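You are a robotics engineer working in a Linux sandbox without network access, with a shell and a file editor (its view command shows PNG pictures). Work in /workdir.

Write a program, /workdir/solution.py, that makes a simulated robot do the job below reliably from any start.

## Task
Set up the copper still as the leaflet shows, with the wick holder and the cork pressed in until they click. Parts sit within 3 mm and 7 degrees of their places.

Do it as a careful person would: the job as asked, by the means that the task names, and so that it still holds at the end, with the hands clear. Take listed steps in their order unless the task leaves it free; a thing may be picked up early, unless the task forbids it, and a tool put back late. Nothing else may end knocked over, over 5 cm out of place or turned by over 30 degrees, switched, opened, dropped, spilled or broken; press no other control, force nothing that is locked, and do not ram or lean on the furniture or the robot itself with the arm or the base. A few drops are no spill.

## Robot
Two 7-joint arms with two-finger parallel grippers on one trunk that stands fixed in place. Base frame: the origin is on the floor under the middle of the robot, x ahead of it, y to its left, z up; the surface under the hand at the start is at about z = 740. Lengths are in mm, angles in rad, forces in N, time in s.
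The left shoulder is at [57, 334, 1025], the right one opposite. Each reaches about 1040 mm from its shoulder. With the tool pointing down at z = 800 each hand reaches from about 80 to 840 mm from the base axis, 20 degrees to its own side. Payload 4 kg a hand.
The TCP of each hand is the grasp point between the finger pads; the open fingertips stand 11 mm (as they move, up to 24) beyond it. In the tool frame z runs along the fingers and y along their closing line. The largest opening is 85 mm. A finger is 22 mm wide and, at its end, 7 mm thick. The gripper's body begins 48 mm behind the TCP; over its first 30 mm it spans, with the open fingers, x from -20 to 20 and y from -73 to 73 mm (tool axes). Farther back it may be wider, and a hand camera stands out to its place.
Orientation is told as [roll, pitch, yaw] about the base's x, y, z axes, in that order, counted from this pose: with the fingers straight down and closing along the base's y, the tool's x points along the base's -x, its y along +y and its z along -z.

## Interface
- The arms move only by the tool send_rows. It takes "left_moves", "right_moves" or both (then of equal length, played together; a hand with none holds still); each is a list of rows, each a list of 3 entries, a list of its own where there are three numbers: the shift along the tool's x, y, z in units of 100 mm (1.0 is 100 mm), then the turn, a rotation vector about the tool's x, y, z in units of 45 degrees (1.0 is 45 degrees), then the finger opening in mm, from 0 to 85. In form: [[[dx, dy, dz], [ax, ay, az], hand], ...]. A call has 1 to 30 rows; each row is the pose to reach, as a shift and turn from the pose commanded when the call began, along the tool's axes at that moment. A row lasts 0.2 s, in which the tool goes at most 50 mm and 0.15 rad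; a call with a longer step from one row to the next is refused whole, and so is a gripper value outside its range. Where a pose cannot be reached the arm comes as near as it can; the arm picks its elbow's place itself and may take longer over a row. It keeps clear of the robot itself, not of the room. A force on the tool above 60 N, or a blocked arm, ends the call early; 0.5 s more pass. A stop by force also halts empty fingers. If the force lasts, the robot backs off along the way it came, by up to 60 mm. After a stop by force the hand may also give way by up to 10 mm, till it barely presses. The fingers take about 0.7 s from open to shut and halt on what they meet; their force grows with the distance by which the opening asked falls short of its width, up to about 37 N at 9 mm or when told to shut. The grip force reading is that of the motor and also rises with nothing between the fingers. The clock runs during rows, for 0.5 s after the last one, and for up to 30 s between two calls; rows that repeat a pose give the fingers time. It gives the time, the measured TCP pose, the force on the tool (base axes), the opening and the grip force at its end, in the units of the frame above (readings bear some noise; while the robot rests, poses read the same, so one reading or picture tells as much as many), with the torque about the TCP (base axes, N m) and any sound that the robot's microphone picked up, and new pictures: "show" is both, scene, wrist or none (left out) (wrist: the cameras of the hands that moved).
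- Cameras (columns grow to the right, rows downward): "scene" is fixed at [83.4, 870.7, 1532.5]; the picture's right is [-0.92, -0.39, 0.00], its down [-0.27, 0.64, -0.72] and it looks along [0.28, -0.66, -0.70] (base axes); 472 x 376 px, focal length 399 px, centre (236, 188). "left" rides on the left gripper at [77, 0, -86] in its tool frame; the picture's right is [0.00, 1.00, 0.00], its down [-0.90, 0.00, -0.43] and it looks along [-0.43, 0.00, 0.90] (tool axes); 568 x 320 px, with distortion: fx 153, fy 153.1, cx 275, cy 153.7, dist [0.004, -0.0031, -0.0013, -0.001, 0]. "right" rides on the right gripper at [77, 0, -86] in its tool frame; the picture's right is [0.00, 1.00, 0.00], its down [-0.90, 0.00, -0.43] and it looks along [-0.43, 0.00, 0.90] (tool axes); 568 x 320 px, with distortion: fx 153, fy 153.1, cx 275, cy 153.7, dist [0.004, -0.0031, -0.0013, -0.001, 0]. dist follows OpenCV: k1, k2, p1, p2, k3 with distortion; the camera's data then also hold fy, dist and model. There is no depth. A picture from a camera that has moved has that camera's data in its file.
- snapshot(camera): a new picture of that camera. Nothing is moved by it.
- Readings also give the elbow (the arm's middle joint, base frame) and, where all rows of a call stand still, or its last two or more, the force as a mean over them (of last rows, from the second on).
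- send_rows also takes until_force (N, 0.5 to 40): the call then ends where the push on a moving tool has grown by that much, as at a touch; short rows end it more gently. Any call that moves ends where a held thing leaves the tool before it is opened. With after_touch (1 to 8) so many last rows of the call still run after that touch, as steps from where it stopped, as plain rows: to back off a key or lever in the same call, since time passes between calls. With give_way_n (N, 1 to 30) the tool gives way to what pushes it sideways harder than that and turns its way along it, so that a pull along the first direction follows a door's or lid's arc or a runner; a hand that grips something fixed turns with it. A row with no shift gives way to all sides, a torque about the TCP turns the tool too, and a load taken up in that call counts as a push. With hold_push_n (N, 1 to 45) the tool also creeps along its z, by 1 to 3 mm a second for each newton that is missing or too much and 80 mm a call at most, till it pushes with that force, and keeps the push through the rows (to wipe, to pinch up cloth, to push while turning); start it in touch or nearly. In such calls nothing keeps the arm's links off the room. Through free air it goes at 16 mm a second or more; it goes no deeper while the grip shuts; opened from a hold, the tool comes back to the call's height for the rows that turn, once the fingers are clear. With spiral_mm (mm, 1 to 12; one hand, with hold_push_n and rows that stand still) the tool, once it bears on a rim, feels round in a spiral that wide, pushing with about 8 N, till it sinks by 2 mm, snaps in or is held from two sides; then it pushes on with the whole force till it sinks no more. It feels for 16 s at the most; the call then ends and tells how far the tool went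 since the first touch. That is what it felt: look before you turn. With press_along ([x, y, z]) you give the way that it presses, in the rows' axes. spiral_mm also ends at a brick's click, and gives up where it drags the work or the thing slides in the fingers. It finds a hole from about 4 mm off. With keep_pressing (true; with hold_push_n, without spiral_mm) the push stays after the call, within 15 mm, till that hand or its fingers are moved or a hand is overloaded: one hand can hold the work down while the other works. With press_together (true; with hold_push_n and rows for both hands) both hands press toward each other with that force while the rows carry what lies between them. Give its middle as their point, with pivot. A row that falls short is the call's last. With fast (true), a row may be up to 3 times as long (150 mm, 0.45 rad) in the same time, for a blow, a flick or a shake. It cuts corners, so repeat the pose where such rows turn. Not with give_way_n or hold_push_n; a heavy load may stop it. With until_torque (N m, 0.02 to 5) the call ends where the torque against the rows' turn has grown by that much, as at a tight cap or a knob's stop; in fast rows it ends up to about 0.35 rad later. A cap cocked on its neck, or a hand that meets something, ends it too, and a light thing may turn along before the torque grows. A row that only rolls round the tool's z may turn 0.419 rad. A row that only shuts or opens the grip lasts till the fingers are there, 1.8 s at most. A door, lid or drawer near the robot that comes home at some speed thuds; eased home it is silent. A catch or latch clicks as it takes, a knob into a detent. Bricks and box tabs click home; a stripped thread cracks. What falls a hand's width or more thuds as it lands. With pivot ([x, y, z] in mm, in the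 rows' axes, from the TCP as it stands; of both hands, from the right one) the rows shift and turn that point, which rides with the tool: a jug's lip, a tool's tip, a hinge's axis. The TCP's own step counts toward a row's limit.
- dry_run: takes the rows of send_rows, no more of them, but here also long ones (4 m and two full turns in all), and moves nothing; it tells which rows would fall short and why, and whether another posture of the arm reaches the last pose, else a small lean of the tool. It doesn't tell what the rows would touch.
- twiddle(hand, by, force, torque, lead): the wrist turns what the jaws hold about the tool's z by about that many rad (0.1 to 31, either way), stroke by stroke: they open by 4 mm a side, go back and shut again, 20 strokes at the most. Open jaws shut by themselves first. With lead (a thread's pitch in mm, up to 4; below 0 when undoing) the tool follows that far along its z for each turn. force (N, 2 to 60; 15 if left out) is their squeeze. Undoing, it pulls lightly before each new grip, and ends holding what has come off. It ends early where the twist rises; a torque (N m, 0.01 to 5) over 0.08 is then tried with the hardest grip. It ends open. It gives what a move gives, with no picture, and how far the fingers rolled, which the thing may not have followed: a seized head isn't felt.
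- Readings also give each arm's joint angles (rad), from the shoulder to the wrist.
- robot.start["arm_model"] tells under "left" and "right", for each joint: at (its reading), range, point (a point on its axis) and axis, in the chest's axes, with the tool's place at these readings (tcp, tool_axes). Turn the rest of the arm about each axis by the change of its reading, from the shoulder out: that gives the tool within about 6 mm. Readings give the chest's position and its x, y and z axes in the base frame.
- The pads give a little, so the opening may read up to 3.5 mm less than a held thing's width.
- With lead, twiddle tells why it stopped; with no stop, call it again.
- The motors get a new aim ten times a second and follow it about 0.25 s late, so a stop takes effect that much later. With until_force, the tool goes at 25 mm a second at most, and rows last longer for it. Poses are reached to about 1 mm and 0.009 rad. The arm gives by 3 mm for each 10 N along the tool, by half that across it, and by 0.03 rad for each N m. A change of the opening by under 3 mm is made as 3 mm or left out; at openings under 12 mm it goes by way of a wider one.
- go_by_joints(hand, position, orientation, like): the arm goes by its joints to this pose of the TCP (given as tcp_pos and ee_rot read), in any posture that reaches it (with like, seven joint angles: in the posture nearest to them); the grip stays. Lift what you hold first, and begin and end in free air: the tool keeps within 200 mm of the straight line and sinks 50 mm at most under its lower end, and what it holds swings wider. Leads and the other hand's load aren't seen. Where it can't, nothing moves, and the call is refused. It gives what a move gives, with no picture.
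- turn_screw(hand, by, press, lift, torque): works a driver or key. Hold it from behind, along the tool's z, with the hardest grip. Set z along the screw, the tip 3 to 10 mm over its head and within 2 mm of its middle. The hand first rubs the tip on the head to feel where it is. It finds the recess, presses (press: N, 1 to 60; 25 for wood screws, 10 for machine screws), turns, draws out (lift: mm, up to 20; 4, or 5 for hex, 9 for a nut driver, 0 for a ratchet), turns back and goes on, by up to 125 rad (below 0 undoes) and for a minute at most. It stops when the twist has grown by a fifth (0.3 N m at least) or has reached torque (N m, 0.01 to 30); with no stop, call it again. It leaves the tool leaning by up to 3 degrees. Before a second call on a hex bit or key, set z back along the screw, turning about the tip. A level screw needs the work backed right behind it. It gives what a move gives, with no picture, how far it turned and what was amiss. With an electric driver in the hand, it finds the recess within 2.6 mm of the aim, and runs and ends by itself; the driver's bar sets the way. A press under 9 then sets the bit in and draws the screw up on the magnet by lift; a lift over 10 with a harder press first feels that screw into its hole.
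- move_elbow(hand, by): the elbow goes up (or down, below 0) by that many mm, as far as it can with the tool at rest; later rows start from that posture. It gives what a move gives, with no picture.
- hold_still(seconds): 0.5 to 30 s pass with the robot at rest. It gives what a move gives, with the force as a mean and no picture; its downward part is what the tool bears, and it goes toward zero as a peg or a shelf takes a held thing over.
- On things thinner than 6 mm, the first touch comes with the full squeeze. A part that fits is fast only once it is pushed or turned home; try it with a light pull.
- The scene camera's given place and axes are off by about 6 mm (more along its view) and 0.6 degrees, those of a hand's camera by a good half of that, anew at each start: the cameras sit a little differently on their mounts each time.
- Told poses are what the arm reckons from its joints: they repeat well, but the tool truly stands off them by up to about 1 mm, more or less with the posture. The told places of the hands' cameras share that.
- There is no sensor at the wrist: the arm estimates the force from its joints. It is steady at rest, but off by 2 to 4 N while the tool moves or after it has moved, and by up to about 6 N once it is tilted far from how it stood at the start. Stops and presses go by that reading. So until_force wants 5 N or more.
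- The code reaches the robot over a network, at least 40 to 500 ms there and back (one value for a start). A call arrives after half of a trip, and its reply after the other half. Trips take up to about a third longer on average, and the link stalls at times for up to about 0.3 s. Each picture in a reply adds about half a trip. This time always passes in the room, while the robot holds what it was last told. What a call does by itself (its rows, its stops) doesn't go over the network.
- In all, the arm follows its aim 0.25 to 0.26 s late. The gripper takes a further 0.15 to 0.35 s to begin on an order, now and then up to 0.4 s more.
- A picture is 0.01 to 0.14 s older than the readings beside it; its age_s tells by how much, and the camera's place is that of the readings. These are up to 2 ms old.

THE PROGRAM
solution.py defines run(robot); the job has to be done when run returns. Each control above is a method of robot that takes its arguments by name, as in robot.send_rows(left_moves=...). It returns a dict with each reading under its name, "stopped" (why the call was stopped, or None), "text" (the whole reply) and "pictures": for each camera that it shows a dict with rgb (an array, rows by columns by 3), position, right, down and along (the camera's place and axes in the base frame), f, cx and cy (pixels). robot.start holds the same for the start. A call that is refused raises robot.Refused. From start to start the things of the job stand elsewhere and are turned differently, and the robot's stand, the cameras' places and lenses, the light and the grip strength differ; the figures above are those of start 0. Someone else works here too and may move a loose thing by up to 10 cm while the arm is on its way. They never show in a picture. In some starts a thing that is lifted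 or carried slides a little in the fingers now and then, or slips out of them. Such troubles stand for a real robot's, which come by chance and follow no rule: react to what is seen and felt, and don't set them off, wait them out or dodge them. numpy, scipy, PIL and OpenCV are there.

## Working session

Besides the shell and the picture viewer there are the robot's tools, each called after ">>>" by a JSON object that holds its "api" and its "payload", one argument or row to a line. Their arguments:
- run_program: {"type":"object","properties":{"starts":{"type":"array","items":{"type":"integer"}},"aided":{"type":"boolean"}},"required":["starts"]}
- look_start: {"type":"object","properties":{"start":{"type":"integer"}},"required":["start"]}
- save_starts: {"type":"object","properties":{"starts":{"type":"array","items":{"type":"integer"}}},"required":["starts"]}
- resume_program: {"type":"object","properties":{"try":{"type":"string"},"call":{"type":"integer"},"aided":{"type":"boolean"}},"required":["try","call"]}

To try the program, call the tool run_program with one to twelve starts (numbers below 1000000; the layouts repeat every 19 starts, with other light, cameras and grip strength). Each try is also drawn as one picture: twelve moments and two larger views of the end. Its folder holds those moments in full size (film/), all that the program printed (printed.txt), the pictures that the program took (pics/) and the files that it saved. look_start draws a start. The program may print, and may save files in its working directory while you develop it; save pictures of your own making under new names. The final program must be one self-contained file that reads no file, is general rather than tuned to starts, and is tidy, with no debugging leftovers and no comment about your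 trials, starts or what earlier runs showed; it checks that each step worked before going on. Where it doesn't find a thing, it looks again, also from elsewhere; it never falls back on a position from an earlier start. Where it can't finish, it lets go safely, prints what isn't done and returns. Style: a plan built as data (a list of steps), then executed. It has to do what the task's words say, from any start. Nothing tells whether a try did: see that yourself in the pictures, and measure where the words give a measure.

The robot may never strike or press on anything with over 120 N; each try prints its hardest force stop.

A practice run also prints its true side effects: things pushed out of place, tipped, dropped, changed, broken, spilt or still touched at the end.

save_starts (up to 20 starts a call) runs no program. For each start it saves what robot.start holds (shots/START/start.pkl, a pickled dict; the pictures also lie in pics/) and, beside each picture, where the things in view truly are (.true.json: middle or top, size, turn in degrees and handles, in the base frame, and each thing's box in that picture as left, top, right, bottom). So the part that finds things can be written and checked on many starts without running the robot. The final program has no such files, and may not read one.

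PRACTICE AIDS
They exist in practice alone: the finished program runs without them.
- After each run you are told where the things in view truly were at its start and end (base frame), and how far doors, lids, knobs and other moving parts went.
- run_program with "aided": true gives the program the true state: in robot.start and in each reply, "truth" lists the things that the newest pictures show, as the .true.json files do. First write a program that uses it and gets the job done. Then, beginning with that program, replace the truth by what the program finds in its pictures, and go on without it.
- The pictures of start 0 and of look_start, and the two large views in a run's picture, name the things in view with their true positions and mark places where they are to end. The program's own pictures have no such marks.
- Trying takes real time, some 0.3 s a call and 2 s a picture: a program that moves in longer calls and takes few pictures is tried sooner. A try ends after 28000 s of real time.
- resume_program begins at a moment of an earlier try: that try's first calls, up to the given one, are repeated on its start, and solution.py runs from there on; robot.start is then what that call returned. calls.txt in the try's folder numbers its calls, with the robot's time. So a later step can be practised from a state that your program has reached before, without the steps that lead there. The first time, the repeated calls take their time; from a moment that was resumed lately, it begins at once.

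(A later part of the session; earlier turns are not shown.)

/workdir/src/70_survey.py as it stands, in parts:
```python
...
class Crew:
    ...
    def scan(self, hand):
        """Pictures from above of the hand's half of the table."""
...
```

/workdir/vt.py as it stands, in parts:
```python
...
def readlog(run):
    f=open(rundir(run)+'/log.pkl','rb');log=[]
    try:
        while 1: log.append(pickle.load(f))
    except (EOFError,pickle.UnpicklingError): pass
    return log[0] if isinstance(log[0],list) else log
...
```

>>> {"api": "run_program", "payload": {
  "starts": [1,2,3,4,5,6,7,9,10]
}}

```text
start 1: the program ran to its end; ended at 107 s after 74 calls; force stops 0; side effects: none; picture: runs/010_start1/film.png
truly, at the start (base frame, mm): still board middle [499.0, 20.0, 756.0], turned -90.0 degrees; spirit lamp middle [658.0, 111.0, 753.0], turned 66.0 degrees; iron leg middle [358.0, 154.0, 786.0], turned -90.0 degrees; iron leg middle [358.0, 107.0, 786.0], turned -90.0 degrees; iron leg middle [358.0, 60.0, 786.0], turned -90.0 degrees; trivet ring middle [493.0, 398.0, 746.0], turned 95.0 degrees; copper boiler middle [567.0, 227.0, 774.0], turned 93.0 degrees; sieve plate middle [481.0, 537.0, 748.0], turned 122.0 degrees; copper column middle [357.0, 504.0, 768.0], turned -104.0 degrees; lavender basket middle [319.0, 338.0, 763.0], turned -12.0 degrees; onion dome middle [355.0, 234.0, 770.0], turned -71.0 degrees; blue flask middle [267.0, -104.0, 765.0], turned -19.0 degrees; small funnel middle [369.0, -192.0, 756.0], turned 66.0 degrees; cooler tripod middle [509.0, -483.0, 786.0], turned 175.0 degrees; cooler can middle [796.0, -300.0, 787.0], turned -162.0 degrees; cooling coil middle [675.0, -11.0, 761.0], turned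 146.0 degrees
truly, at the end (base frame, mm): still board middle [499.0, 20.0, 756.0], turned -90.0 degrees; spirit lamp middle [658.0, 111.0, 753.0], turned 66.0 degrees; iron leg middle [358.0, 154.0, 786.0], turned -90.0 degrees; iron leg middle [358.0, 107.0, 786.0], turned -90.0 degrees; iron leg middle [358.0, 60.0, 786.0], turned -90.0 degrees; trivet ring middle [493.0, 398.0, 746.0], turned 95.0 degrees; copper boiler middle [567.0, 227.0, 774.0], turned 93.0 degrees; sieve plate middle [481.0, 537.0, 748.0], turned 122.0 degrees; copper column middle [357.0, 504.0, 768.0], turned -104.0 degrees; lavender basket middle [319.0, 338.0, 763.0], turned -12.0 degrees; onion dome middle [355.0, 234.0, 770.0], turned -71.0 degrees; blue flask middle [267.0, -104.0, 765.0], turned -19.0 degrees; small funnel middle [369.0, -192.0, 756.0], turned 66.0 degrees; cooler tripod middle [509.0, -483.0, 786.0], turned 175.0 degrees; cooler can middle [796.0, -300.0, 787.0], turned -162.0 degrees; cooling coil middle [675.0, -11.0, 761.0], turned 146.0 degrees
overview [ 246. -574.] [930. 614.] 1.31 [715.  87.] 1.15 [498.  21.] -90
calibrate [np.float64(0.68), np.float64(0.4)] [498.9  20.8] [ 0.1 -0.3  2.5] [ 0.17 -0.05  0.02]
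calibrate [np.float64(0.72), np.float64(0.44)] [498.7  19.9] [ 1.9  0.9 -8.1] [-0.21 -0.17 -0.12]
cpu 7

start 2: the program ran to its end; ended at 103 s after 74 calls; force stops 0; side effects: none; picture: runs/010_start2/film.png
truly, at the start (base frame, mm): still board middle [533.0, 38.0, 756.0], turned -92.0 degrees; spirit lamp middle [345.0, 409.0, 753.0], turned -180.0 degrees; iron leg middle [370.0, 158.0, 786.0], turned -87.0 degrees; iron leg middle [372.0, 111.0, 786.0], turned -87.0 degrees; iron leg middle [375.0, 64.0, 786.0], turned -87.0 degrees; trivet ring middle [754.0, 404.0, 746.0], turned 161.0 degrees; copper boiler middle [638.0, 248.0, 774.0], turned -92.0 degrees; sieve plate middle [354.0, 253.0, 748.0], turned 168.0 degrees; copper column middle [601.0, 371.0, 768.0], turned -137.0 degrees; lavender basket middle [437.0, 480.0, 763.0], turned 98.0 degrees; onion dome middle [461.0, 276.0, 770.0], turned 5.0 degrees; blue flask middle [445.0, -173.0, 765.0], turned 87.0 degrees; small funnel middle [475.0, -456.0, 756.0], turned 4.0 degrees; cooler tripod middle [531.0, -185.0, 786.0], turned -56.0 degrees; cooler can middle [515.0, -343.0, 787.0], turned -52.0 degrees; cooling coil middle [541.0, -393.0, 760.0], turned -20.0 degrees
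truly, at the end (base frame, mm): still board middle [533.0, 38.0, 756.0], turned -92.0 degrees; spirit lamp middle [345.0, 409.0, 753.0], turned -180.0 degrees; iron leg middle [370.0, 158.0, 786.0], turned -87.0 degrees; iron leg middle [372.0, 111.0, 786.0], turned -87.0 degrees; iron leg middle [375.0, 64.0, 786.0], turned -87.0 degrees; trivet ring middle [754.0, 404.0, 746.0], turned 161.0 degrees; copper boiler middle [638.0, 248.0, 774.0], turned -92.0 degrees; sieve plate middle [354.0, 253.0, 748.0], turned 168.0 degrees; copper column middle [601.0, 371.0, 768.0], turned -137.0 degrees; lavender basket middle [437.0, 480.0, 763.0], turned 98.0 degrees; onion dome middle [461.0, 276.0, 770.0], turned 5.0 degrees; blue flask middle [445.0, -173.0, 765.0], turned 87.0 degrees; small funnel middle [475.0, -456.0, 756.0], turned 4.0 degrees; cooler tripod middle [531.0, -185.0, 786.0], turned -56.0 degrees; cooler can middle [515.0, -343.0, 787.0], turned -52.0 degrees; cooling coil middle [541.0, -393.0, 760.0], turned -20.0 degrees
overview [ 294. -580.] [990. 614.] 1.27 [752.  46.] 1.16 [534.  42.] -92
calibrate [np.float64(0.72), np.float64(0.43)] [532.6  39.4] [ 2.5 -2.8  0.7] [-0.14  0.32 -0.39]
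calibrate [np.float64(0.69), np.float64(0.42)] [533.5  39.6] [  3.1   3.4 -10.5] [-0.02 -0.33 -0.06]
cpu 7

start 3: the program ran to its end; ended at 108 s after 74 calls; force stops 0; side effects: none; picture: runs/010_start3/film.png
truly, at the start (base frame, mm): still board middle [545.0, 61.0, 756.0], turned -92.0 degrees; spirit lamp middle [337.0, 46.0, 753.0], turned -24.0 degrees; iron leg middle [399.0, 211.0, 786.0], turned -90.0 degrees; iron leg middle [399.0, 164.0, 786.0], turned -90.0 degrees; iron leg middle [399.0, 117.0, 786.0], turned -90.0 degrees; trivet ring middle [669.0, 514.0, 746.0], turned -89.0 degrees; copper boiler middle [535.0, 319.0, 774.0], turned -173.0 degrees; sieve plate middle [416.0, 516.0, 748.0], turned -47.0 degrees; copper column middle [521.0, 576.0, 768.0], turned -34.0 degrees; lavender basket middle [447.0, 433.0, 763.0], turned 73.0 degrees; onion dome middle [662.0, 258.0, 770.0], turned 80.0 degrees; blue flask middle [346.0, -89.0, 765.0], turned 176.0 degrees; small funnel middle [521.0, -295.0, 756.0], turned -177.0 degrees; cooler tripod middle [802.0, -252.0, 786.0], turned -82.0 degrees; cooler can middle [549.0, -222.0, 787.0], turned -173.0 degrees; cooling coil middle [612.0, -382.0, 761.0], turned 88.0 degrees
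truly, at the end (base frame, mm): still board middle [545.0, 61.0, 756.0], turned -92.0 degrees; spirit lamp middle [337.0, 46.0, 753.0], turned -24.0 degrees; iron leg middle [399.0, 211.0, 786.0], turned -90.0 degrees; iron leg middle [399.0, 164.0, 786.0], turned -90.0 degrees; iron leg middle [399.0, 117.0, 786.0], turned -90.0 degrees; trivet ring middle [669.0, 514.0, 746.0], turned -89.0 degrees; copper boiler middle [535.0, 319.0, 774.0], turned -173.0 degrees; sieve plate middle [416.0, 516.0, 748.0], turned -47.0 degrees; copper column middle [521.0, 576.0, 768.0], turned -34.0 degrees; lavender basket middle [447.0, 433.0, 763.0], turned 73.0 degrees; onion dome middle [662.0, 258.0, 770.0], turned 80.0 degrees; blue flask middle [346.0, -89.0, 765.0], turned 176.0 degrees; small funnel middle [521.0, -295.0, 756.0], turned -177.0 degrees; cooler tripod middle [802.0, -252.0, 786.0], turned -82.0 degrees; cooler can middle [549.0, -222.0, 787.0], turned -173.0 degrees; cooling coil middle [612.0, -382.0, 761.0], turned 88.0 degrees
overview [ 297. -531.] [992. 673.] 1.41 [781.  76.] 1.35 [545.  62.] -92
calibrate [np.float64(0.84), np.float64(0.49)] [544.6  61.1] [ 0.1 -0.9  0.7] [-0.13  0.4   0.16]
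calibrate [np.float64(0.76), np.float64(0.42)] [544.5  60.6] [ 3.3  1.1 -2.1] [ 0.48 -0.01  0.17]
cpu 7

start 4: the program ran to its end; ended at 111 s after 76 calls; force stops 0; side effects: none; picture: runs/010_start4/film.png
truly, at the start (base frame, mm): still board middle [530.0, 55.0, 756.0], turned -175.0 degrees; spirit lamp middle [386.0, 428.0, 753.0], turned 116.0 degrees; iron leg middle [355.0, 223.0, 786.0], turned -90.0 degrees; iron leg middle [355.0, 176.0, 786.0], turned -90.0 degrees; iron leg middle [356.0, 129.0, 786.0], turned -90.0 degrees; trivet ring middle [646.0, 512.0, 746.0], turned -45.0 degrees; copper boiler middle [625.0, 296.0, 774.0], turned -107.0 degrees; sieve plate middle [441.0, 350.0, 748.0], turned -173.0 degrees; copper column middle [451.0, 535.0, 768.0], turned -31.0 degrees; lavender basket middle [261.0, 413.0, 763.0], turned 139.0 degrees; onion dome middle [449.0, 257.0, 770.0], turned -89.0 degrees; blue flask middle [737.0, -193.0, 765.0], turned 130.0 degrees; small funnel middle [298.0, -257.0, 756.0], turned 98.0 degrees; cooler tripod middle [372.0, -411.0, 786.0], turned 54.0 degrees; cooler can middle [477.0, -326.0, 787.0], turned -92.0 degrees; cooling coil middle [525.0, -118.0, 761.0], turned 12.0 degrees
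truly, at the end (base frame, mm): still board middle [530.0, 55.0, 756.0], turned -175.0 degrees; spirit lamp middle [386.0, 428.0, 753.0], turned 116.0 degrees; iron leg middle [355.0, 223.0, 786.0], turned -90.0 degrees; iron leg middle [355.0, 176.0, 786.0], turned -90.0 degrees; iron leg middle [356.0, 129.0, 786.0], turned -90.0 degrees; trivet ring middle [646.0, 512.0, 746.0], turned -45.0 degrees; copper boiler middle [625.0, 296.0, 774.0], turned -107.0 degrees; sieve plate middle [441.0, 350.0, 748.0], turned -173.0 degrees; copper column middle [451.0, 535.0, 768.0], turned -31.0 degrees; lavender basket middle [261.0, 413.0, 763.0], turned 139.0 degrees; onion dome middle [449.0, 257.0, 770.0], turned -89.0 degrees; blue flask middle [737.0, -193.0, 765.0], turned 130.0 degrees; small funnel middle [298.0, -257.0, 756.0], turned 98.0 degrees; cooler tripod middle [372.0, -411.0, 786.0], turned 54.0 degrees; cooler can middle [477.0, -326.0, 787.0], turned -92.0 degrees; cooling coil middle [525.0, -118.0, 761.0], turned 12.0 degrees
overview [ 244. -525.] [944. 667.] 1.22 [709.  66.] 1.23 [531.  53.] -174
calibrate [np.float64(0.76), np.float64(0.45)] [531.   55.3] [ 3.7  1.6 -1.5] [-0.11 -0.44  0.61]
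calibrate [np.float64(0.83), np.float64(0.49)] [530.3  54.3] [-0.2  2.3  0.5] [-0.15  0.1   0.12]
cpu 7

start 5: the program ran to its end; ended at 111 s after 73 calls; force stops 0; side effects: none; picture: runs/010_start5/film.png
truly, at the start (base frame, mm): still board middle [604.0, -42.0, 756.0], turned 64.0 degrees; spirit lamp middle [404.0, 198.0, 753.0], turned -29.0 degrees; iron leg middle [381.0, 129.0, 786.0], turned -87.0 degrees; iron leg middle [383.0, 82.0, 786.0], turned -87.0 degrees; iron leg middle [386.0, 35.0, 786.0], turned -87.0 degrees; trivet ring middle [681.0, 331.0, 746.0], turned 4.0 degrees; copper boiler middle [646.0, 179.0, 774.0], turned -87.0 degrees; sieve plate middle [363.0, 411.0, 748.0], turned -163.0 degrees; copper column middle [622.0, 440.0, 768.0], turned -3.0 degrees; lavender basket middle [539.0, 198.0, 763.0], turned -12.0 degrees; onion dome middle [467.0, 306.0, 770.0], turned 141.0 degrees; blue flask middle [369.0, -235.0, 765.0], turned -147.0 degrees; small funnel middle [497.0, -288.0, 756.0], turned 142.0 degrees; cooler tripod middle [367.0, -322.0, 786.0], turned -2.0 degrees; cooler can middle [472.0, -368.0, 787.0], turned 156.0 degrees; cooling coil middle [724.0, -464.0, 761.0], turned 111.0 degrees
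truly, at the end (base frame, mm): still board middle [604.0, -42.0, 756.0], turned 64.0 degrees; spirit lamp middle [404.0, 198.0, 753.0], turned -29.0 degrees; iron leg middle [381.0, 129.0, 786.0], turned -87.0 degrees; iron leg middle [383.0, 82.0, 786.0], turned -87.0 degrees; iron leg middle [386.0, 35.0, 786.0], turned -87.0 degrees; trivet ring middle [681.0, 331.0, 746.0], turned 4.0 degrees; copper boiler middle [646.0, 179.0, 774.0], turned -87.0 degrees; sieve plate middle [363.0, 411.0, 748.0], turned -163.0 degrees; copper column middle [622.0, 440.0, 768.0], turned -3.0 degrees; lavender basket middle [539.0, 198.0, 763.0], turned -12.0 degrees; onion dome middle [467.0, 306.0, 770.0], turned 141.0 degrees; blue flask middle [369.0, -235.0, 765.0], turned -147.0 degrees; small funnel middle [497.0, -288.0, 756.0], turned 142.0 degrees; cooler tripod middle [367.0, -322.0, 786.0], turned -2.0 degrees; cooler can middle [472.0, -368.0, 787.0], turned 156.0 degrees; cooling coil middle [724.0, -464.0, 761.0], turned 111.0 degrees
overview [ 300. -628.] [990. 572.] 1.23 [761.   1.] 1.19 [601. -43.] 64
calibrate [np.float64(0.81), np.float64(0.47)] [603.7 -43.5] [ 0.9 -1.6 -3.2] [-0.35  0.23  0.15]
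calibrate [np.float64(0.68), np.float64(0.41)] [602.3 -42. ] [-0.4 -0.4 -1.4] [ 0.56  0.8  -0.22]
cpu 7

start 6: the program ran to its end; ended at 118 s after 76 calls; force stops 0; side effects: none; picture: runs/010_start6/film.png
truly, at the start (base frame, mm): still board middle [524.0, 35.0, 756.0], turned -92.0 degrees; spirit lamp middle [479.0, 480.0, 753.0], turned -22.0 degrees; iron leg middle [417.0, 159.0, 786.0], turned -91.0 degrees; iron leg middle [416.0, 112.0, 786.0], turned -91.0 degrees; iron leg middle [416.0, 65.0, 786.0], turned -91.0 degrees; trivet ring middle [665.0, 468.0, 746.0], turned 175.0 degrees; copper boiler middle [627.0, 261.0, 774.0], turned -88.0 degrees; sieve plate middle [336.0, 151.0, 748.0], turned -115.0 degrees; copper column middle [346.0, 18.0, 768.0], turned -81.0 degrees; lavender basket middle [753.0, 283.0, 763.0], turned 70.0 degrees; onion dome middle [507.0, 284.0, 770.0], turned -47.0 degrees; blue flask middle [500.0, -440.0, 765.0], turned -164.0 degrees; small funnel middle [337.0, -69.0, 756.0], turned -172.0 degrees; cooler tripod middle [383.0, -313.0, 786.0], turned -106.0 degrees; cooler can middle [670.0, 4.0, 787.0], turned 97.0 degrees; cooling coil middle [336.0, -431.0, 761.0], turned -71.0 degrees
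truly, at the end (base frame, mm): still board middle [524.0, 35.0, 756.0], turned -92.0 degrees; spirit lamp middle [479.0, 480.0, 753.0], turned -22.0 degrees; iron leg middle [417.0, 159.0, 786.0], turned -91.0 degrees; iron leg middle [416.0, 112.0, 786.0], turned -91.0 degrees; iron leg middle [416.0, 65.0, 786.0], turned -91.0 degrees; trivet ring middle [665.0, 468.0, 746.0], turned 175.0 degrees; copper boiler middle [627.0, 261.0, 774.0], turned -88.0 degrees; sieve plate middle [336.0, 151.0, 748.0], turned -115.0 degrees; copper column middle [346.0, 18.0, 768.0], turned -81.0 degrees; lavender basket middle [753.0, 283.0, 763.0], turned 70.0 degrees; onion dome middle [507.0, 284.0, 770.0], turned -47.0 degrees; blue flask middle [500.0, -440.0, 765.0], turned -164.0 degrees; small funnel middle [337.0, -69.0, 756.0], turned -172.0 degrees; cooler tripod middle [383.0, -313.0, 786.0], turned -106.0 degrees; cooler can middle [670.0, 4.0, 787.0], turned 97.0 degrees; cooling coil middle [336.0, -431.0, 761.0], turned -71.0 degrees
overview [ 300. -574.] [996. 620.] 1.12 [752. -44.] 0.97 [529.  31.] -91
calibrate [np.float64(0.76), np.float64(0.44)] [525.2  34.6] [ 0.5 -1.2 -5.9] [ 0.08 -0.08  0.06]
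calibrate [np.float64(0.68), np.float64(0.42)] [524.3  34.7] [ 4.2  3.2 -5. ] [-0.26  0.38  0.44]
cpu 7

start 7: the program ran to its end; ended at 126 s after 79 calls; force stops 0; side effects: none; picture: runs/010_start7/film.png
truly, at the start (base frame, mm): still board middle [518.0, 4.0, 756.0], turned -96.0 degrees; spirit lamp middle [345.0, 227.0, 753.0], turned 120.0 degrees; iron leg middle [394.0, 154.0, 786.0], turned -96.0 degrees; iron leg middle [389.0, 108.0, 786.0], turned -96.0 degrees; iron leg middle [384.0, 61.0, 786.0], turned -96.0 degrees; trivet ring middle [488.0, 474.0, 746.0], turned -85.0 degrees; copper boiler middle [612.0, 247.0, 774.0], turned -84.0 degrees; sieve plate middle [323.0, 342.0, 748.0], turned -136.0 degrees; copper column middle [435.0, 336.0, 768.0], turned -87.0 degrees; lavender basket middle [365.0, 450.0, 763.0], turned -130.0 degrees; onion dome middle [451.0, 251.0, 770.0], turned -84.0 degrees; blue flask middle [452.0, -350.0, 765.0], turned -165.0 degrees; small funnel middle [293.0, -160.0, 756.0], turned -64.0 degrees; cooler tripod middle [489.0, -205.0, 786.0], turned 131.0 degrees; cooler can middle [725.0, -262.0, 787.0], turned 153.0 degrees; cooling coil middle [284.0, -362.0, 761.0], turned 149.0 degrees
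truly, at the end (base frame, mm): still board middle [518.0, 4.0, 756.0], turned -96.0 degrees; spirit lamp middle [345.0, 227.0, 753.0], turned 120.0 degrees; iron leg middle [394.0, 154.0, 786.0], turned -96.0 degrees; trivet ring middle [488.0, 474.0, 746.0], turned -85.0 degrees; copper boiler middle [612.0, 247.0, 774.0], turned -84.0 degrees; sieve plate middle [323.0, 342.0, 748.0], turned -136.0 degrees; copper column middle [435.0, 336.0, 768.0], turned -87.0 degrees; lavender basket middle [365.0, 450.0, 763.0], turned -130.0 degrees; onion dome middle [451.0, 251.0, 770.0], turned -84.0 degrees; blue flask middle [452.0, -350.0, 765.0], turned -165.0 degrees; small funnel middle [293.0, -160.0, 756.0], turned -64.0 degrees; cooler tripod middle [489.0, -205.0, 786.0], turned 131.0 degrees; cooler can middle [725.0, -262.0, 787.0], turned 153.0 degrees; cooling coil middle [284.0, -362.0, 761.0], turned 149.0 degrees; cooler lid middle [425.0, -430.0, 750.0], turned 108.0 degrees; swan neck pipe middle [585.0, -246.0, 790.0], turned -90.0 degrees
overview [ 240. -586.] [958. 631.] 1.29 [690.  29.] 1.22 [519.   3.] -96
calibrate [np.float64(0.79), np.float64(0.45)] [519.8   3.6] [ 1.4 -1.5  1.8] [ 0.27  0.   -0.19]
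calibrate [np.float64(0.63), np.float64(0.36)] [518.8   4.5] [ 4.  -0.3  3.6] [-0.91 -0.62  0.05]
cpu 7

start 9: the program ran to its end; ended at 108 s after 74 calls; force stops 0; side effects: none; picture: runs/010_start9/film.png
truly, at the start (base frame, mm): still board middle [580.0, 16.0, 756.0], turned -86.0 degrees; spirit lamp middle [331.0, 101.0, 753.0], turned -126.0 degrees; iron leg middle [399.0, 161.0, 786.0], turned -90.0 degrees; iron leg middle [399.0, 114.0, 786.0], turned -90.0 degrees; iron leg middle [399.0, 67.0, 786.0], turned -90.0 degrees; trivet ring middle [683.0, 453.0, 746.0], turned -56.0 degrees; copper boiler middle [618.0, 254.0, 774.0], turned 96.0 degrees; sieve plate middle [333.0, 179.0, 748.0], turned -17.0 degrees; copper column middle [368.0, 373.0, 768.0], turned 84.0 degrees; lavender basket middle [535.0, 425.0, 763.0], turned -168.0 degrees; onion dome middle [394.0, 278.0, 770.0], turned -2.0 degrees; blue flask middle [502.0, -328.0, 765.0], turned -111.0 degrees; small funnel middle [322.0, -5.0, 756.0], turned 47.0 degrees; cooler tripod middle [352.0, -309.0, 786.0], turned 25.0 degrees; cooler can middle [365.0, -494.0, 787.0], turned -92.0 degrees; cooling coil middle [484.0, -217.0, 761.0], turned 75.0 degrees
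truly, at the end (base frame, mm): still board middle [580.0, 16.0, 756.0], turned -86.0 degrees; spirit lamp middle [331.0, 101.0, 753.0], turned -126.0 degrees; iron leg middle [399.0, 161.0, 786.0], turned -90.0 degrees; iron leg middle [399.0, 114.0, 786.0], turned -90.0 degrees; iron leg middle [399.0, 67.0, 786.0], turned -90.0 degrees; trivet ring middle [683.0, 453.0, 746.0], turned -56.0 degrees; copper boiler middle [618.0, 254.0, 774.0], turned 96.0 degrees; sieve plate middle [333.0, 179.0, 748.0], turned -17.0 degrees; copper column middle [368.0, 373.0, 768.0], turned 84.0 degrees; lavender basket middle [535.0, 425.0, 763.0], turned -168.0 degrees; onion dome middle [394.0, 278.0, 770.0], turned -2.0 degrees; blue flask middle [502.0, -328.0, 765.0], turned -111.0 degrees; small funnel middle [322.0, -5.0, 756.0], turned 47.0 degrees; cooler tripod middle [352.0, -309.0, 786.0], turned 25.0 degrees; cooler can middle [365.0, -494.0, 787.0], turned -92.0 degrees; cooling coil middle [484.0, -217.0, 761.0], turned 75.0 degrees
overview [ 300. -574.] [996. 620.] 1.36 [757. 135.] 1.28 [583.  15.] -86
calibrate [np.float64(0.81), np.float64(0.45)] [581.9  17. ] [-3.7 -0.5 -2.2] [-0.23  0.06 -0.64]
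calibrate [np.float64(0.78), np.float64(0.45)] [580.6  15.6] [-2.1 -0.6  3.3] [-0.09  0.02  0.05]
cpu 7

start 10: the program ran to its end; ended at 143 s after 73 calls; force stops 0; side effects: none; picture: runs/010_start10/film.png
truly, at the start (base frame, mm): still board middle [650.0, -80.0, 756.0], turned -90.0 degrees; spirit lamp middle [492.0, 143.0, 753.0], turned -107.0 degrees; iron leg middle [499.0, 61.0, 786.0], turned -90.0 degrees; iron leg middle [499.0, 14.0, 786.0], turned -90.0 degrees; iron leg middle [499.0, -33.0, 786.0], turned -90.0 degrees; trivet ring middle [672.0, 241.0, 746.0], turned -168.0 degrees; copper boiler middle [834.0, 234.0, 774.0], turned -143.0 degrees; sieve plate middle [601.0, 128.0, 748.0], turned -108.0 degrees; copper column middle [489.0, 410.0, 768.0], turned 9.0 degrees; lavender basket middle [540.0, 270.0, 763.0], turned 91.0 degrees; onion dome middle [446.0, 270.0, 770.0], turned -101.0 degrees; blue flask middle [547.0, -308.0, 765.0], turned 5.0 degrees; small funnel middle [456.0, 53.0, 756.0], turned 72.0 degrees; cooler tripod middle [437.0, -381.0, 786.0], turned 149.0 degrees; cooler can middle [646.0, -359.0, 787.0], turned -94.0 degrees; cooling coil middle [624.0, -569.0, 761.0], turned -15.0 degrees
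truly, at the end (base frame, mm): still board middle [650.0, -80.0, 756.0], turned -90.0 degrees; spirit lamp middle [492.0, 143.0, 753.0], turned -107.0 degrees; iron leg middle [499.0, 61.0, 786.0], turned -90.0 degrees; iron leg middle [499.0, 14.0, 786.0], turned -90.0 degrees; iron leg middle [499.0, -33.0, 786.0], turned -90.0 degrees; trivet ring middle [672.0, 241.0, 746.0], turned -168.0 degrees; copper boiler middle [834.0, 234.0, 774.0], turned -143.0 degrees; sieve plate middle [601.0, 128.0, 748.0], turned -108.0 degrees; copper column middle [489.0, 410.0, 768.0], turned 9.0 degrees; lavender basket middle [540.0, 270.0, 763.0], turned 91.0 degrees; onion dome middle [446.0, 270.0, 770.0], turned -101.0 degrees; blue flask middle [547.0, -308.0, 765.0], turned 5.0 degrees; small funnel middle [456.0, 53.0, 756.0], turned 72.0 degrees; cooler tripod middle [437.0, -381.0, 786.0], turned 149.0 degrees; cooler can middle [646.0, -359.0, 787.0], turned -94.0 degrees; cooling coil middle [624.0, -569.0, 761.0], turned -15.0 degrees
overview [ 402. -670.] [1092.  518.] 1.41 [860. -89.] 1.13 [650. -80.] -90
calibrate [np.float64(0.7), np.float64(0.41)] [650.5 -80. ] [-0.3  1.5 -4.5] [-0.16  0.26 -0.01]
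calibrate [np.float64(0.76), np.float64(0.45)] [649.6 -80.6] [-2.1 -2.8  1.3] [-0.25  0.13  0.11]
cpu 6
```

>>> {"api": "run_program", "payload": {
  "starts": [11,12,13,14,15,16,17,18],
  "aided": true
}}

```text
start 11: the program ran to its end; ended at 140 s after 76 calls; force stops 0; side effects: none; picture: runs/011_start11/film.png
truly, at the start (base frame, mm): still board middle [529.0, 114.0, 756.0], turned -4.0 degrees; spirit lamp middle [329.0, 407.0, 753.0], turned 104.0 degrees; iron leg middle [345.0, 266.0, 786.0], turned -88.0 degrees; iron leg middle [347.0, 219.0, 786.0], turned -88.0 degrees; iron leg middle [349.0, 172.0, 786.0], turned -88.0 degrees; trivet ring middle [625.0, 538.0, 746.0], turned 13.0 degrees; copper boiler middle [656.0, 356.0, 774.0], turned -11.0 degrees; sieve plate middle [544.0, 388.0, 748.0], turned -99.0 degrees; copper column middle [461.0, 268.0, 768.0], turned -68.0 degrees; lavender basket middle [321.0, 499.0, 763.0], turned -159.0 degrees; onion dome middle [438.0, 575.0, 770.0], turned -12.0 degrees; blue flask middle [467.0, -32.0, 765.0], turned 87.0 degrees; small funnel middle [276.0, -126.0, 756.0], turned 122.0 degrees; cooler tripod middle [423.0, -237.0, 786.0], turned -141.0 degrees; cooler can middle [423.0, -117.0, 787.0], turned 59.0 degrees; cooling coil middle [683.0, -249.0, 761.0], turned 163.0 degrees
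truly, at the end (base frame, mm): still board middle [529.0, 114.0, 756.0], turned -4.0 degrees; spirit lamp middle [329.0, 407.0, 753.0], turned 104.0 degrees; iron leg middle [345.0, 266.0, 786.0], turned -88.0 degrees; iron leg middle [347.0, 219.0, 786.0], turned -88.0 degrees; iron leg middle [349.0, 172.0, 786.0], turned -88.0 degrees; trivet ring middle [625.0, 538.0, 746.0], turned 13.0 degrees; copper boiler middle [656.0, 356.0, 774.0], turned -11.0 degrees; sieve plate middle [544.0, 388.0, 748.0], turned -99.0 degrees; copper column middle [461.0, 268.0, 768.0], turned -68.0 degrees; lavender basket middle [321.0, 499.0, 763.0], turned -159.0 degrees; onion dome middle [438.0, 575.0, 770.0], turned -12.0 degrees; blue flask middle [467.0, -32.0, 765.0], turned 87.0 degrees; small funnel middle [276.0, -126.0, 756.0], turned 122.0 degrees; cooler tripod middle [423.0, -237.0, 786.0], turned -141.0 degrees; cooler can middle [423.0, -117.0, 787.0], turned 59.0 degrees; cooling coil middle [683.0, -249.0, 761.0], turned 163.0 degrees
overview [ 252. -472.] [942. 722.] 1.33 [724.  52.] 1.14 [529. 113.] -4
calibrate [np.float64(0.79), np.float64(0.45)] [529.3 113.2] [-0.   0.6  0. ] [ 0.03 -0.28  0.33]
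calibrate [np.float64(0.74), np.float64(0.43)] [528.9 114.6] [ 2.8  0.6 -3.1] [0.37 0.35 0.25]
cpu 6

start 12: the program ran to its end; ended at 127 s after 79 calls; force stops 0; side effects: none; picture: runs/011_start12/film.png
truly, at the start (base frame, mm): still board middle [520.0, 24.0, 756.0], turned -81.0 degrees; spirit lamp middle [616.0, 216.0, 753.0], turned 135.0 degrees; iron leg middle [394.0, 129.0, 786.0], turned -91.0 degrees; iron leg middle [393.0, 82.0, 786.0], turned -91.0 degrees; iron leg middle [392.0, 35.0, 786.0], turned -91.0 degrees; trivet ring middle [608.0, 498.0, 746.0], turned 51.0 degrees; copper boiler middle [569.0, 332.0, 774.0], turned 177.0 degrees; sieve plate middle [362.0, 380.0, 748.0], turned 92.0 degrees; copper column middle [462.0, 386.0, 768.0], turned -158.0 degrees; lavender basket middle [397.0, 507.0, 763.0], turned -129.0 degrees; onion dome middle [427.0, 259.0, 770.0], turned 144.0 degrees; blue flask middle [413.0, -510.0, 765.0], turned -58.0 degrees; small funnel middle [328.0, -187.0, 756.0], turned -25.0 degrees; cooler tripod middle [463.0, -241.0, 786.0], turned -68.0 degrees; cooler can middle [507.0, -451.0, 787.0], turned -8.0 degrees; cooling coil middle [499.0, -313.0, 761.0], turned -172.0 degrees
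truly, at the end (base frame, mm): still board middle [520.0, 24.0, 756.0], turned -81.0 degrees; spirit lamp middle [616.0, 216.0, 753.0], turned 135.0 degrees; iron leg middle [394.0, 129.0, 786.0], turned -91.0 degrees; iron leg middle [393.0, 82.0, 786.0], turned -91.0 degrees; iron leg middle [392.0, 35.0, 786.0], turned -91.0 degrees; trivet ring middle [608.0, 498.0, 746.0], turned 51.0 degrees; copper boiler middle [569.0, 332.0, 774.0], turned 177.0 degrees; sieve plate middle [362.0, 380.0, 748.0], turned 92.0 degrees; copper column middle [462.0, 386.0, 768.0], turned -158.0 degrees; lavender basket middle [397.0, 507.0, 763.0], turned -129.0 degrees; onion dome middle [427.0, 259.0, 770.0], turned 144.0 degrees; blue flask middle [413.0, -510.0, 765.0], turned -58.0 degrees; small funnel middle [328.0, -187.0, 756.0], turned -25.0 degrees; cooler tripod middle [463.0, -241.0, 786.0], turned -68.0 degrees; cooler can middle [507.0, -451.0, 787.0], turned -8.0 degrees; cooling coil middle [499.0, -313.0, 761.0], turned -172.0 degrees
overview [ 252. -574.] [948. 620.] 1.28 [687. -44.] 1.21 [520.  25.] -81
calibrate [np.float64(0.74), np.float64(0.43)] [520.   24.7] [-0.2  1.9  2.1] [-0.01  0.1  -0.45]
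calibrate [np.float64(0.73), np.float64(0.44)] [520.1  24.6] [ 0.9 -1.4  2.8] [-0.5  -0.19  0.2 ]
cpu 7

start 13: the program ran to its end; ended at 145 s after 76 calls; force stops 0; side effects: none; picture: runs/011_start13/film.png
truly, at the start (base frame, mm): still board middle [658.0, 105.0, 756.0], turned -100.0 degrees; spirit lamp middle [524.0, 459.0, 753.0], turned -9.0 degrees; iron leg middle [489.0, 277.0, 786.0], turned -93.0 degrees; iron leg middle [487.0, 230.0, 786.0], turned -93.0 degrees; iron leg middle [485.0, 184.0, 786.0], turned -93.0 degrees; trivet ring middle [789.0, 512.0, 746.0], turned 104.0 degrees; copper boiler middle [734.0, 335.0, 774.0], turned -115.0 degrees; sieve plate middle [507.0, 375.0, 748.0], turned 156.0 degrees; copper column middle [641.0, 460.0, 768.0], turned 62.0 degrees; lavender basket middle [518.0, 536.0, 763.0], turned -112.0 degrees; onion dome middle [613.0, 341.0, 770.0], turned -81.0 degrees; blue flask middle [523.0, -333.0, 765.0], turned 81.0 degrees; small funnel middle [645.0, -297.0, 756.0], turned 1.0 degrees; cooler tripod middle [512.0, -205.0, 786.0], turned 152.0 degrees; cooler can middle [603.0, -383.0, 787.0], turned -27.0 degrees; cooling coil middle [704.0, -139.0, 761.0], turned -31.0 degrees
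truly, at the end (base frame, mm): still board middle [658.0, 105.0, 756.0], turned -100.0 degrees; spirit lamp middle [524.0, 459.0, 753.0], turned -9.0 degrees; iron leg middle [489.0, 277.0, 786.0], turned -93.0 degrees; iron leg middle [487.0, 230.0, 786.0], turned -93.0 degrees; iron leg middle [485.0, 184.0, 786.0], turned -93.0 degrees; trivet ring middle [789.0, 512.0, 746.0], turned 104.0 degrees; copper boiler middle [734.0, 335.0, 774.0], turned -115.0 degrees; sieve plate middle [507.0, 375.0, 748.0], turned 156.0 degrees; copper column middle [641.0, 460.0, 768.0], turned 62.0 degrees; lavender basket middle [518.0, 536.0, 763.0], turned -112.0 degrees; onion dome middle [613.0, 341.0, 770.0], turned -81.0 degrees; blue flask middle [523.0, -333.0, 765.0], turned 81.0 degrees; small funnel middle [645.0, -297.0, 756.0], turned 1.0 degrees; cooler tripod middle [512.0, -205.0, 786.0], turned 152.0 degrees; cooler can middle [614.0, -436.0, 787.0], turned -26.0 degrees; cooling coil middle [704.0, -139.0, 761.0], turned -31.0 degrees
overview [ 402. -466.] [1098.  716.] 1.24 [863.  22.] 1.17 [659. 105.] -99
calibrate [np.float64(0.69), np.float64(0.42)] [658.4 106.3] [-2.4 -1.  -4.5] [-0.2   0.13 -0.01]
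calibrate [np.float64(0.79), np.float64(0.46)] [658.4 104.4] [ 0.8  2.7 -0.6] [-0.24  0.17 -0.48]
cpu 6

start 14: the program ran to its end; ended at 120 s after 73 calls; force stops 0; side effects: none; picture: runs/011_start14/film.png
truly, at the start (base frame, mm): still board middle [589.0, -30.0, 756.0], turned 93.0 degrees; spirit lamp middle [355.0, 173.0, 753.0], turned -121.0 degrees; iron leg middle [346.0, 64.0, 786.0], turned -98.0 degrees; iron leg middle [340.0, 17.0, 786.0], turned -98.0 degrees; iron leg middle [334.0, -29.0, 786.0], turned -98.0 degrees; trivet ring middle [613.0, 396.0, 746.0], turned -47.0 degrees; copper boiler middle [568.0, 224.0, 774.0], turned -18.0 degrees; sieve plate middle [339.0, 322.0, 748.0], turned -69.0 degrees; copper column middle [442.0, 218.0, 768.0], turned 14.0 degrees; lavender basket middle [482.0, 494.0, 763.0], turned 105.0 degrees; onion dome middle [443.0, 63.0, 770.0], turned -28.0 degrees; blue flask middle [487.0, -479.0, 765.0], turned 156.0 degrees; small funnel middle [367.0, -372.0, 756.0], turned -176.0 degrees; cooler tripod middle [444.0, -225.0, 786.0], turned -141.0 degrees; cooler can middle [672.0, -337.0, 787.0], turned -157.0 degrees; cooling coil middle [376.0, -505.0, 761.0], turned 98.0 degrees
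truly, at the end (base frame, mm): still board middle [589.0, -30.0, 756.0], turned 93.0 degrees; spirit lamp middle [355.0, 173.0, 753.0], turned -121.0 degrees; iron leg middle [346.0, 64.0, 786.0], turned -98.0 degrees; iron leg middle [340.0, 17.0, 786.0], turned -98.0 degrees; iron leg middle [334.0, -29.0, 786.0], turned -98.0 degrees; trivet ring middle [613.0, 396.0, 746.0], turned -47.0 degrees; copper boiler middle [568.0, 224.0, 774.0], turned -18.0 degrees; sieve plate middle [339.0, 322.0, 748.0], turned -69.0 degrees; copper column middle [442.0, 218.0, 768.0], turned 14.0 degrees; lavender basket middle [482.0, 494.0, 763.0], turned 105.0 degrees; onion dome middle [443.0, 63.0, 770.0], turned -28.0 degrees; blue flask middle [487.0, -479.0, 765.0], turned 156.0 degrees; small funnel middle [367.0, -372.0, 756.0], turned -176.0 degrees; cooler tripod middle [444.0, -225.0, 786.0], turned -141.0 degrees; cooler can middle [672.0, -337.0, 787.0], turned -157.0 degrees; cooling coil middle [376.0, -505.0, 761.0], turned 98.0 degrees
overview [ 252. -628.] [942. 572.] 1.25 [699. -17.] 1.19 [589. -29.] 93
calibrate [np.float64(0.79), np.float64(0.46)] [588.9 -30.4] [ 0.8  3.5 -5.2] [0.05 0.5  0.14]
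calibrate [np.float64(0.78), np.float64(0.46)] [589.7 -29.2] [ 0.4 -2.5  0.4] [-0.23 -0.04 -0.05]
cpu 7

start 15: the program ran to its end; ended at 113 s after 73 calls; force stops 0; side effects: none; picture: runs/011_start15/film.png
truly, at the start (base frame, mm): still board middle [596.0, -42.0, 756.0], turned -84.0 degrees; spirit lamp middle [375.0, 139.0, 753.0], turned -167.0 degrees; iron leg middle [441.0, 173.0, 786.0], turned -90.0 degrees; iron leg middle [441.0, 126.0, 786.0], turned -90.0 degrees; iron leg middle [441.0, 79.0, 786.0], turned -90.0 degrees; trivet ring middle [700.0, 361.0, 746.0], turned -90.0 degrees; copper boiler middle [602.0, 201.0, 774.0], turned 104.0 degrees; sieve plate middle [440.0, 453.0, 748.0], turned -111.0 degrees; copper column middle [551.0, 328.0, 768.0], turned -20.0 degrees; lavender basket middle [445.0, 274.0, 763.0], turned 43.0 degrees; onion dome middle [742.0, -49.0, 770.0], turned 18.0 degrees; blue flask middle [755.0, -202.0, 765.0], turned 61.0 degrees; small funnel middle [377.0, 49.0, 756.0], turned -60.0 degrees; cooler tripod middle [577.0, -248.0, 786.0], turned 150.0 degrees; cooler can middle [447.0, -221.0, 787.0], turned 75.0 degrees; cooling coil middle [762.0, -563.0, 760.0], turned 127.0 degrees
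truly, at the end (base frame, mm): still board middle [596.0, -42.0, 756.0], turned -84.0 degrees; spirit lamp middle [375.0, 139.0, 753.0], turned -167.0 degrees; iron leg middle [441.0, 173.0, 786.0], turned -90.0 degrees; iron leg middle [441.0, 126.0, 786.0], turned -90.0 degrees; trivet ring middle [700.0, 361.0, 746.0], turned -90.0 degrees; copper boiler middle [602.0, 201.0, 774.0], turned 104.0 degrees; sieve plate middle [440.0, 453.0, 748.0], turned -111.0 degrees; copper column middle [551.0, 328.0, 768.0], turned -20.0 degrees; lavender basket middle [445.0, 274.0, 763.0], turned 43.0 degrees; onion dome middle [742.0, -49.0, 770.0], turned 18.0 degrees; blue flask middle [755.0, -202.0, 765.0], turned 61.0 degrees; small funnel middle [377.0, 49.0, 756.0], turned -60.0 degrees; cooler tripod middle [577.0, -248.0, 786.0], turned 150.0 degrees; cooler can middle [447.0, -221.0, 787.0], turned 75.0 degrees; cooling coil middle [762.0, -563.0, 760.0], turned 127.0 degrees; cooler lid middle [495.0, -532.0, 750.0], turned -160.0 degrees
overview [ 354. -622.] [1044.  566.] 1.26 [818.  86.] 1.3 [596. -41.] -84
calibrate [np.float64(0.75), np.float64(0.43)] [596.3 -41.3] [-3.8  1.7  0.5] [ 0.26  0.26 -0.1 ]
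calibrate [np.float64(0.76), np.float64(0.44)] [596.3 -42.6] [-1.1 -1.9 -2.6] [-0.15  0.2  -0.14]
cpu 6

start 16: the program ran to its end; ended at 120 s after 74 calls; force stops 0; side effects: none; picture: runs/011_start16/film.png
truly, at the start (base frame, mm): still board middle [580.0, 88.0, 756.0], turned -92.0 degrees; spirit lamp middle [640.0, 312.0, 753.0], turned -20.0 degrees; iron leg middle [447.0, 160.0, 786.0], turned -87.0 degrees; iron leg middle [449.0, 113.0, 786.0], turned -87.0 degrees; iron leg middle [452.0, 67.0, 786.0], turned -87.0 degrees; trivet ring middle [757.0, 527.0, 746.0], turned -115.0 degrees; copper boiler middle [769.0, 292.0, 774.0], turned -97.0 degrees; sieve plate middle [524.0, 456.0, 748.0], turned -84.0 degrees; copper column middle [609.0, 424.0, 768.0], turned 37.0 degrees; lavender basket middle [761.0, 405.0, 763.0], turned -30.0 degrees; onion dome middle [431.0, 379.0, 770.0], turned 131.0 degrees; blue flask middle [596.0, -278.0, 765.0], turned 97.0 degrees; small funnel middle [389.0, -216.0, 756.0], turned 142.0 degrees; cooler tripod middle [558.0, -165.0, 786.0], turned -173.0 degrees; cooler can middle [658.0, -412.0, 787.0], turned 142.0 degrees; cooling coil middle [741.0, -267.0, 761.0], turned -178.0 degrees
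truly, at the end (base frame, mm): still board middle [580.0, 88.0, 756.0], turned -92.0 degrees; spirit lamp middle [640.0, 312.0, 753.0], turned -20.0 degrees; iron leg middle [447.0, 160.0, 786.0], turned -87.0 degrees; iron leg middle [449.0, 113.0, 786.0], turned -87.0 degrees; iron leg middle [452.0, 67.0, 786.0], turned -87.0 degrees; trivet ring middle [757.0, 527.0, 746.0], turned -115.0 degrees; copper boiler middle [769.0, 292.0, 774.0], turned -97.0 degrees; sieve plate middle [524.0, 456.0, 748.0], turned -84.0 degrees; copper column middle [609.0, 424.0, 768.0], turned 37.0 degrees; lavender basket middle [761.0, 405.0, 763.0], turned -30.0 degrees; onion dome middle [431.0, 379.0, 770.0], turned 131.0 degrees; blue flask middle [596.0, -278.0, 765.0], turned 97.0 degrees; small funnel middle [389.0, -216.0, 756.0], turned 142.0 degrees; cooler tripod middle [558.0, -165.0, 786.0], turned -173.0 degrees; cooler can middle [658.0, -412.0, 787.0], turned 142.0 degrees; cooling coil middle [741.0, -267.0, 761.0], turned -178.0 degrees
overview [ 330. -537.] [1043.  683.] 1.05 [802.   0.] 0.99 [582.  92.] -92
calibrate [np.float64(0.41), np.float64(0.29)] [580.3  88.8] [ 0.3 -4.   0.4] [-2.23 -0.64  1.94]
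calibrate [np.float64(0.65), np.float64(0.42)] [579.6  88.6] [ 2.   2.  -7.4] [0.25 0.34 0.13]
cpu 6

start 17: the program ran to its end; ended at 131 s after 74 calls; force stops 0; side effects: none; picture: runs/011_start17/film.png
truly, at the start (base frame, mm): still board middle [528.0, -35.0, 756.0], turned -91.0 degrees; spirit lamp middle [281.0, -113.0, 753.0], turned -161.0 degrees; iron leg middle [349.0, 111.0, 786.0], turned -90.0 degrees; iron leg middle [349.0, 64.0, 786.0], turned -90.0 degrees; iron leg middle [349.0, 17.0, 786.0], turned -90.0 degrees; trivet ring middle [655.0, 359.0, 746.0], turned 126.0 degrees; copper boiler middle [636.0, 197.0, 774.0], turned 60.0 degrees; sieve plate middle [488.0, 446.0, 748.0], turned -180.0 degrees; copper column middle [374.0, 420.0, 768.0], turned 177.0 degrees; lavender basket middle [320.0, 276.0, 763.0], turned 20.0 degrees; onion dome middle [445.0, 306.0, 770.0], turned -146.0 degrees; blue flask middle [296.0, -271.0, 765.0], turned -93.0 degrees; small funnel middle [636.0, -132.0, 756.0], turned 96.0 degrees; cooler tripod middle [468.0, -277.0, 786.0], turned 30.0 degrees; cooler can middle [328.0, -430.0, 787.0], turned -172.0 degrees; cooling coil middle [639.0, -279.0, 761.0], turned -10.0 degrees
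truly, at the end (base frame, mm): still board middle [528.0, -35.0, 756.0], turned -91.0 degrees; spirit lamp middle [281.0, -113.0, 753.0], turned -161.0 degrees; iron leg middle [349.0, 111.0, 786.0], turned -90.0 degrees; iron leg middle [349.0, 64.0, 786.0], turned -90.0 degrees; iron leg middle [349.0, 17.0, 786.0], turned -90.0 degrees; trivet ring middle [655.0, 359.0, 746.0], turned 126.0 degrees; copper boiler middle [636.0, 197.0, 774.0], turned 60.0 degrees; sieve plate middle [488.0, 446.0, 748.0], turned -180.0 degrees; copper column middle [374.0, 420.0, 768.0], turned 177.0 degrees; lavender basket middle [320.0, 276.0, 763.0], turned 20.0 degrees; onion dome middle [445.0, 306.0, 770.0], turned -146.0 degrees; blue flask middle [296.0, -271.0, 765.0], turned -93.0 degrees; small funnel middle [636.0, -132.0, 756.0], turned 96.0 degrees; cooler tripod middle [468.0, -277.0, 786.0], turned 30.0 degrees; cooler can middle [328.0, -430.0, 787.0], turned -172.0 degrees; cooling coil middle [639.0, -279.0, 761.0], turned -10.0 degrees
overview [ 246. -628.] [954. 572.] 1.09 [732. -68.] 1.13 [528. -33.] -91
calibrate [np.float64(0.81), np.float64(0.46)] [527.6 -36.3] [0.2 1.6 4.2] [-0.41 -0.    0.33]
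calibrate [np.float64(0.8), np.float64(0.46)] [528.5 -35.2] [-1.2 -1.4  4.2] [-0.6  -0.14  0.07]
cpu 6

start 18: the program ran to its end; ended at 137 s after 75 calls; force stops 0; side effects: none; picture: runs/011_start18/film.png
truly, at the start (base frame, mm): still board middle [518.0, -51.0, 756.0], turned -95.0 degrees; spirit lamp middle [317.0, 225.0, 753.0], turned -99.0 degrees; iron leg middle [349.0, 111.0, 786.0], turned -90.0 degrees; iron leg middle [349.0, 64.0, 786.0], turned -90.0 degrees; iron leg middle [349.0, 17.0, 786.0], turned -90.0 degrees; trivet ring middle [527.0, 409.0, 746.0], turned 37.0 degrees; copper boiler middle [584.0, 188.0, 774.0], turned 141.0 degrees; sieve plate middle [317.0, 368.0, 748.0], turned -85.0 degrees; copper column middle [448.0, 278.0, 768.0], turned 128.0 degrees; lavender basket middle [361.0, 465.0, 763.0], turned 65.0 degrees; onion dome middle [440.0, 164.0, 770.0], turned -79.0 degrees; blue flask middle [346.0, -241.0, 765.0], turned 166.0 degrees; small funnel middle [396.0, -77.0, 756.0], turned 170.0 degrees; cooler tripod middle [347.0, -344.0, 786.0], turned 101.0 degrees; cooler can middle [346.0, -548.0, 787.0], turned 145.0 degrees; cooling coil middle [610.0, -527.0, 761.0], turned 65.0 degrees
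truly, at the end (base frame, mm): still board middle [518.0, -51.0, 756.0], turned -95.0 degrees; spirit lamp middle [317.0, 225.0, 753.0], turned -99.0 degrees; iron leg middle [349.0, 111.0, 786.0], turned -90.0 degrees; iron leg middle [349.0, 64.0, 786.0], turned -90.0 degrees; iron leg middle [349.0, 17.0, 786.0], turned -90.0 degrees; trivet ring middle [527.0, 409.0, 746.0], turned 37.0 degrees; copper boiler middle [584.0, 188.0, 774.0], turned 141.0 degrees; sieve plate middle [317.0, 368.0, 748.0], turned -85.0 degrees; copper column middle [448.0, 278.0, 768.0], turned 128.0 degrees; lavender basket middle [361.0, 465.0, 763.0], turned 65.0 degrees; onion dome middle [440.0, 164.0, 770.0], turned -79.0 degrees; blue flask middle [346.0, -241.0, 765.0], turned 166.0 degrees; small funnel middle [396.0, -77.0, 756.0], turned 170.0 degrees; cooler tripod middle [347.0, -344.0, 786.0], turned 101.0 degrees; cooler can middle [346.0, -548.0, 787.0], turned 145.0 degrees; cooling coil middle [610.0, -527.0, 761.0], turned 65.0 degrees
overview [ 252. -622.] [942. 560.] 1.22 [701. -46.] 1.21 [520. -49.] -95
calibrate [np.float64(0.82), np.float64(0.47)] [517.9 -48.7] [ 1.2  2.9 -4.4] [-0.24 -0.46  0.11]
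calibrate [np.float64(0.79), np.float64(0.46)] [518.2 -51.6] [-1.8  0.8 -5. ] [-0.28 -0.05  0.42]
cpu 6
```

```bash
cd /workdir
python3 - <<'E'
from vt import *
import json
seen={}
for k in range(11,19):
    log=readlog(f'011_start{k}')
    for n,kw,r in log:
        tr=r.get('truth')
        if not tr: continue
        if k==11 and n=='snapshot' and not seen: print(type(tr), (tr if isinstance(tr,dict) else tr[0]) if 0 else str(tr)[:700])
        T=tr['things'] if isinstance(tr,dict) and 'things' in tr else tr
        if isinstance(T,dict): T=sum([v if isinstance(v,list) else v.get('things',[]) for v in T.values()],[])
        for t in T: seen.setdefault(t['name'],{}).setdefault(k,t)
for n,d in seen.items():
    print(n,len(d))
    if n.split()[-1] not in ('board','lamp','leg','ring','boiler','plate','column','basket','dome','flask','funnel','tripod','can'):
        for k,t in d.items(): print('   ',k,{a:b for a,b in t.items() if a not in('name','box','boxes','camera')})
E
```

```text
still board 8
spirit lamp 8
iron leg 8
trivet ring 8
copper boiler 8
sieve plate 8
copper column 8
lavender basket 8
onion dome 8
blue flask 8
small funnel 8
cooler tripod 8
cooler can 8
cooling coil 8
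    11 {'centre': [683.0, -249.0, 761.0], 'size': [46.0, 46.0, 126.0], 'yaw': 163.0, 'tilt': 90, 'foot_top_z': [738.0, 784.0]}
    12 {'centre': [499.0, -313.0, 761.0], 'size': [46.0, 46.0, 126.0], 'yaw': -172.0, 'tilt': 90, 'foot_top_z': [738.0, 784.0]}
    13 {'centre': [704.0, -139.0, 761.0], 'size': [46.0, 46.0, 126.0], 'yaw': -31.0, 'tilt': 90, 'foot_top_z': [738.0, 784.0]}
    14 {'centre': [376.0, -505.0, 761.0], 'size': [46.0, 46.0, 126.0], 'yaw': 98.0, 'tilt': 90, 'foot_top_z': [738.0, 784.0]}
    15 {'centre': [762.0, -563.0, 760.0], 'size': [46.0, 46.0, 126.0], 'yaw': 127.0, 'tilt': 90, 'foot_top_z': [730.0, 790.0]}
    16 {'centre': [741.0, -267.0, 761.0], 'size': [46.0, 46.0, 126.0], 'yaw': -178.0, 'tilt': 90, 'foot_top_z': [738.0, 784.0]}
    17 {'centre': [639.0, -279.0, 761.0], 'size': [46.0, 46.0, 126.0], 'yaw': -10.0, 'tilt': 90, 'foot_top_z': [738.0, 784.0]}
    18 {'centre': [610.0, -527.0, 761.0], 'size': [46.0, 46.0, 126.0], 'yaw': 65.0, 'tilt': 90, 'foot_top_z': [738.0, 784.0]}
cooler lid 2
    12 {'centre': [335.0, -400.0, 750.0], 'size': [59.0, 59.0, 19.0], 'yaw': 107.0, 'tilt': 0, 'foot_top_z': [740.0, 759.0]}
    15 {'centre': [495.0, -532.0, 750.0], 'size': [59.0, 59.0, 19.0], 'yaw': -160.0, 'tilt': 0, 'foot_top_z': [740.0, 759.0]}
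swan neck pipe 1
    15 {'centre': [718.0, -338.0, 790.0], 'size': [153.0, 20.0, 58.0], 'yaw': -98.0, 'tilt': 0, 'foot_top_z': [761.0, 819.0]}
```

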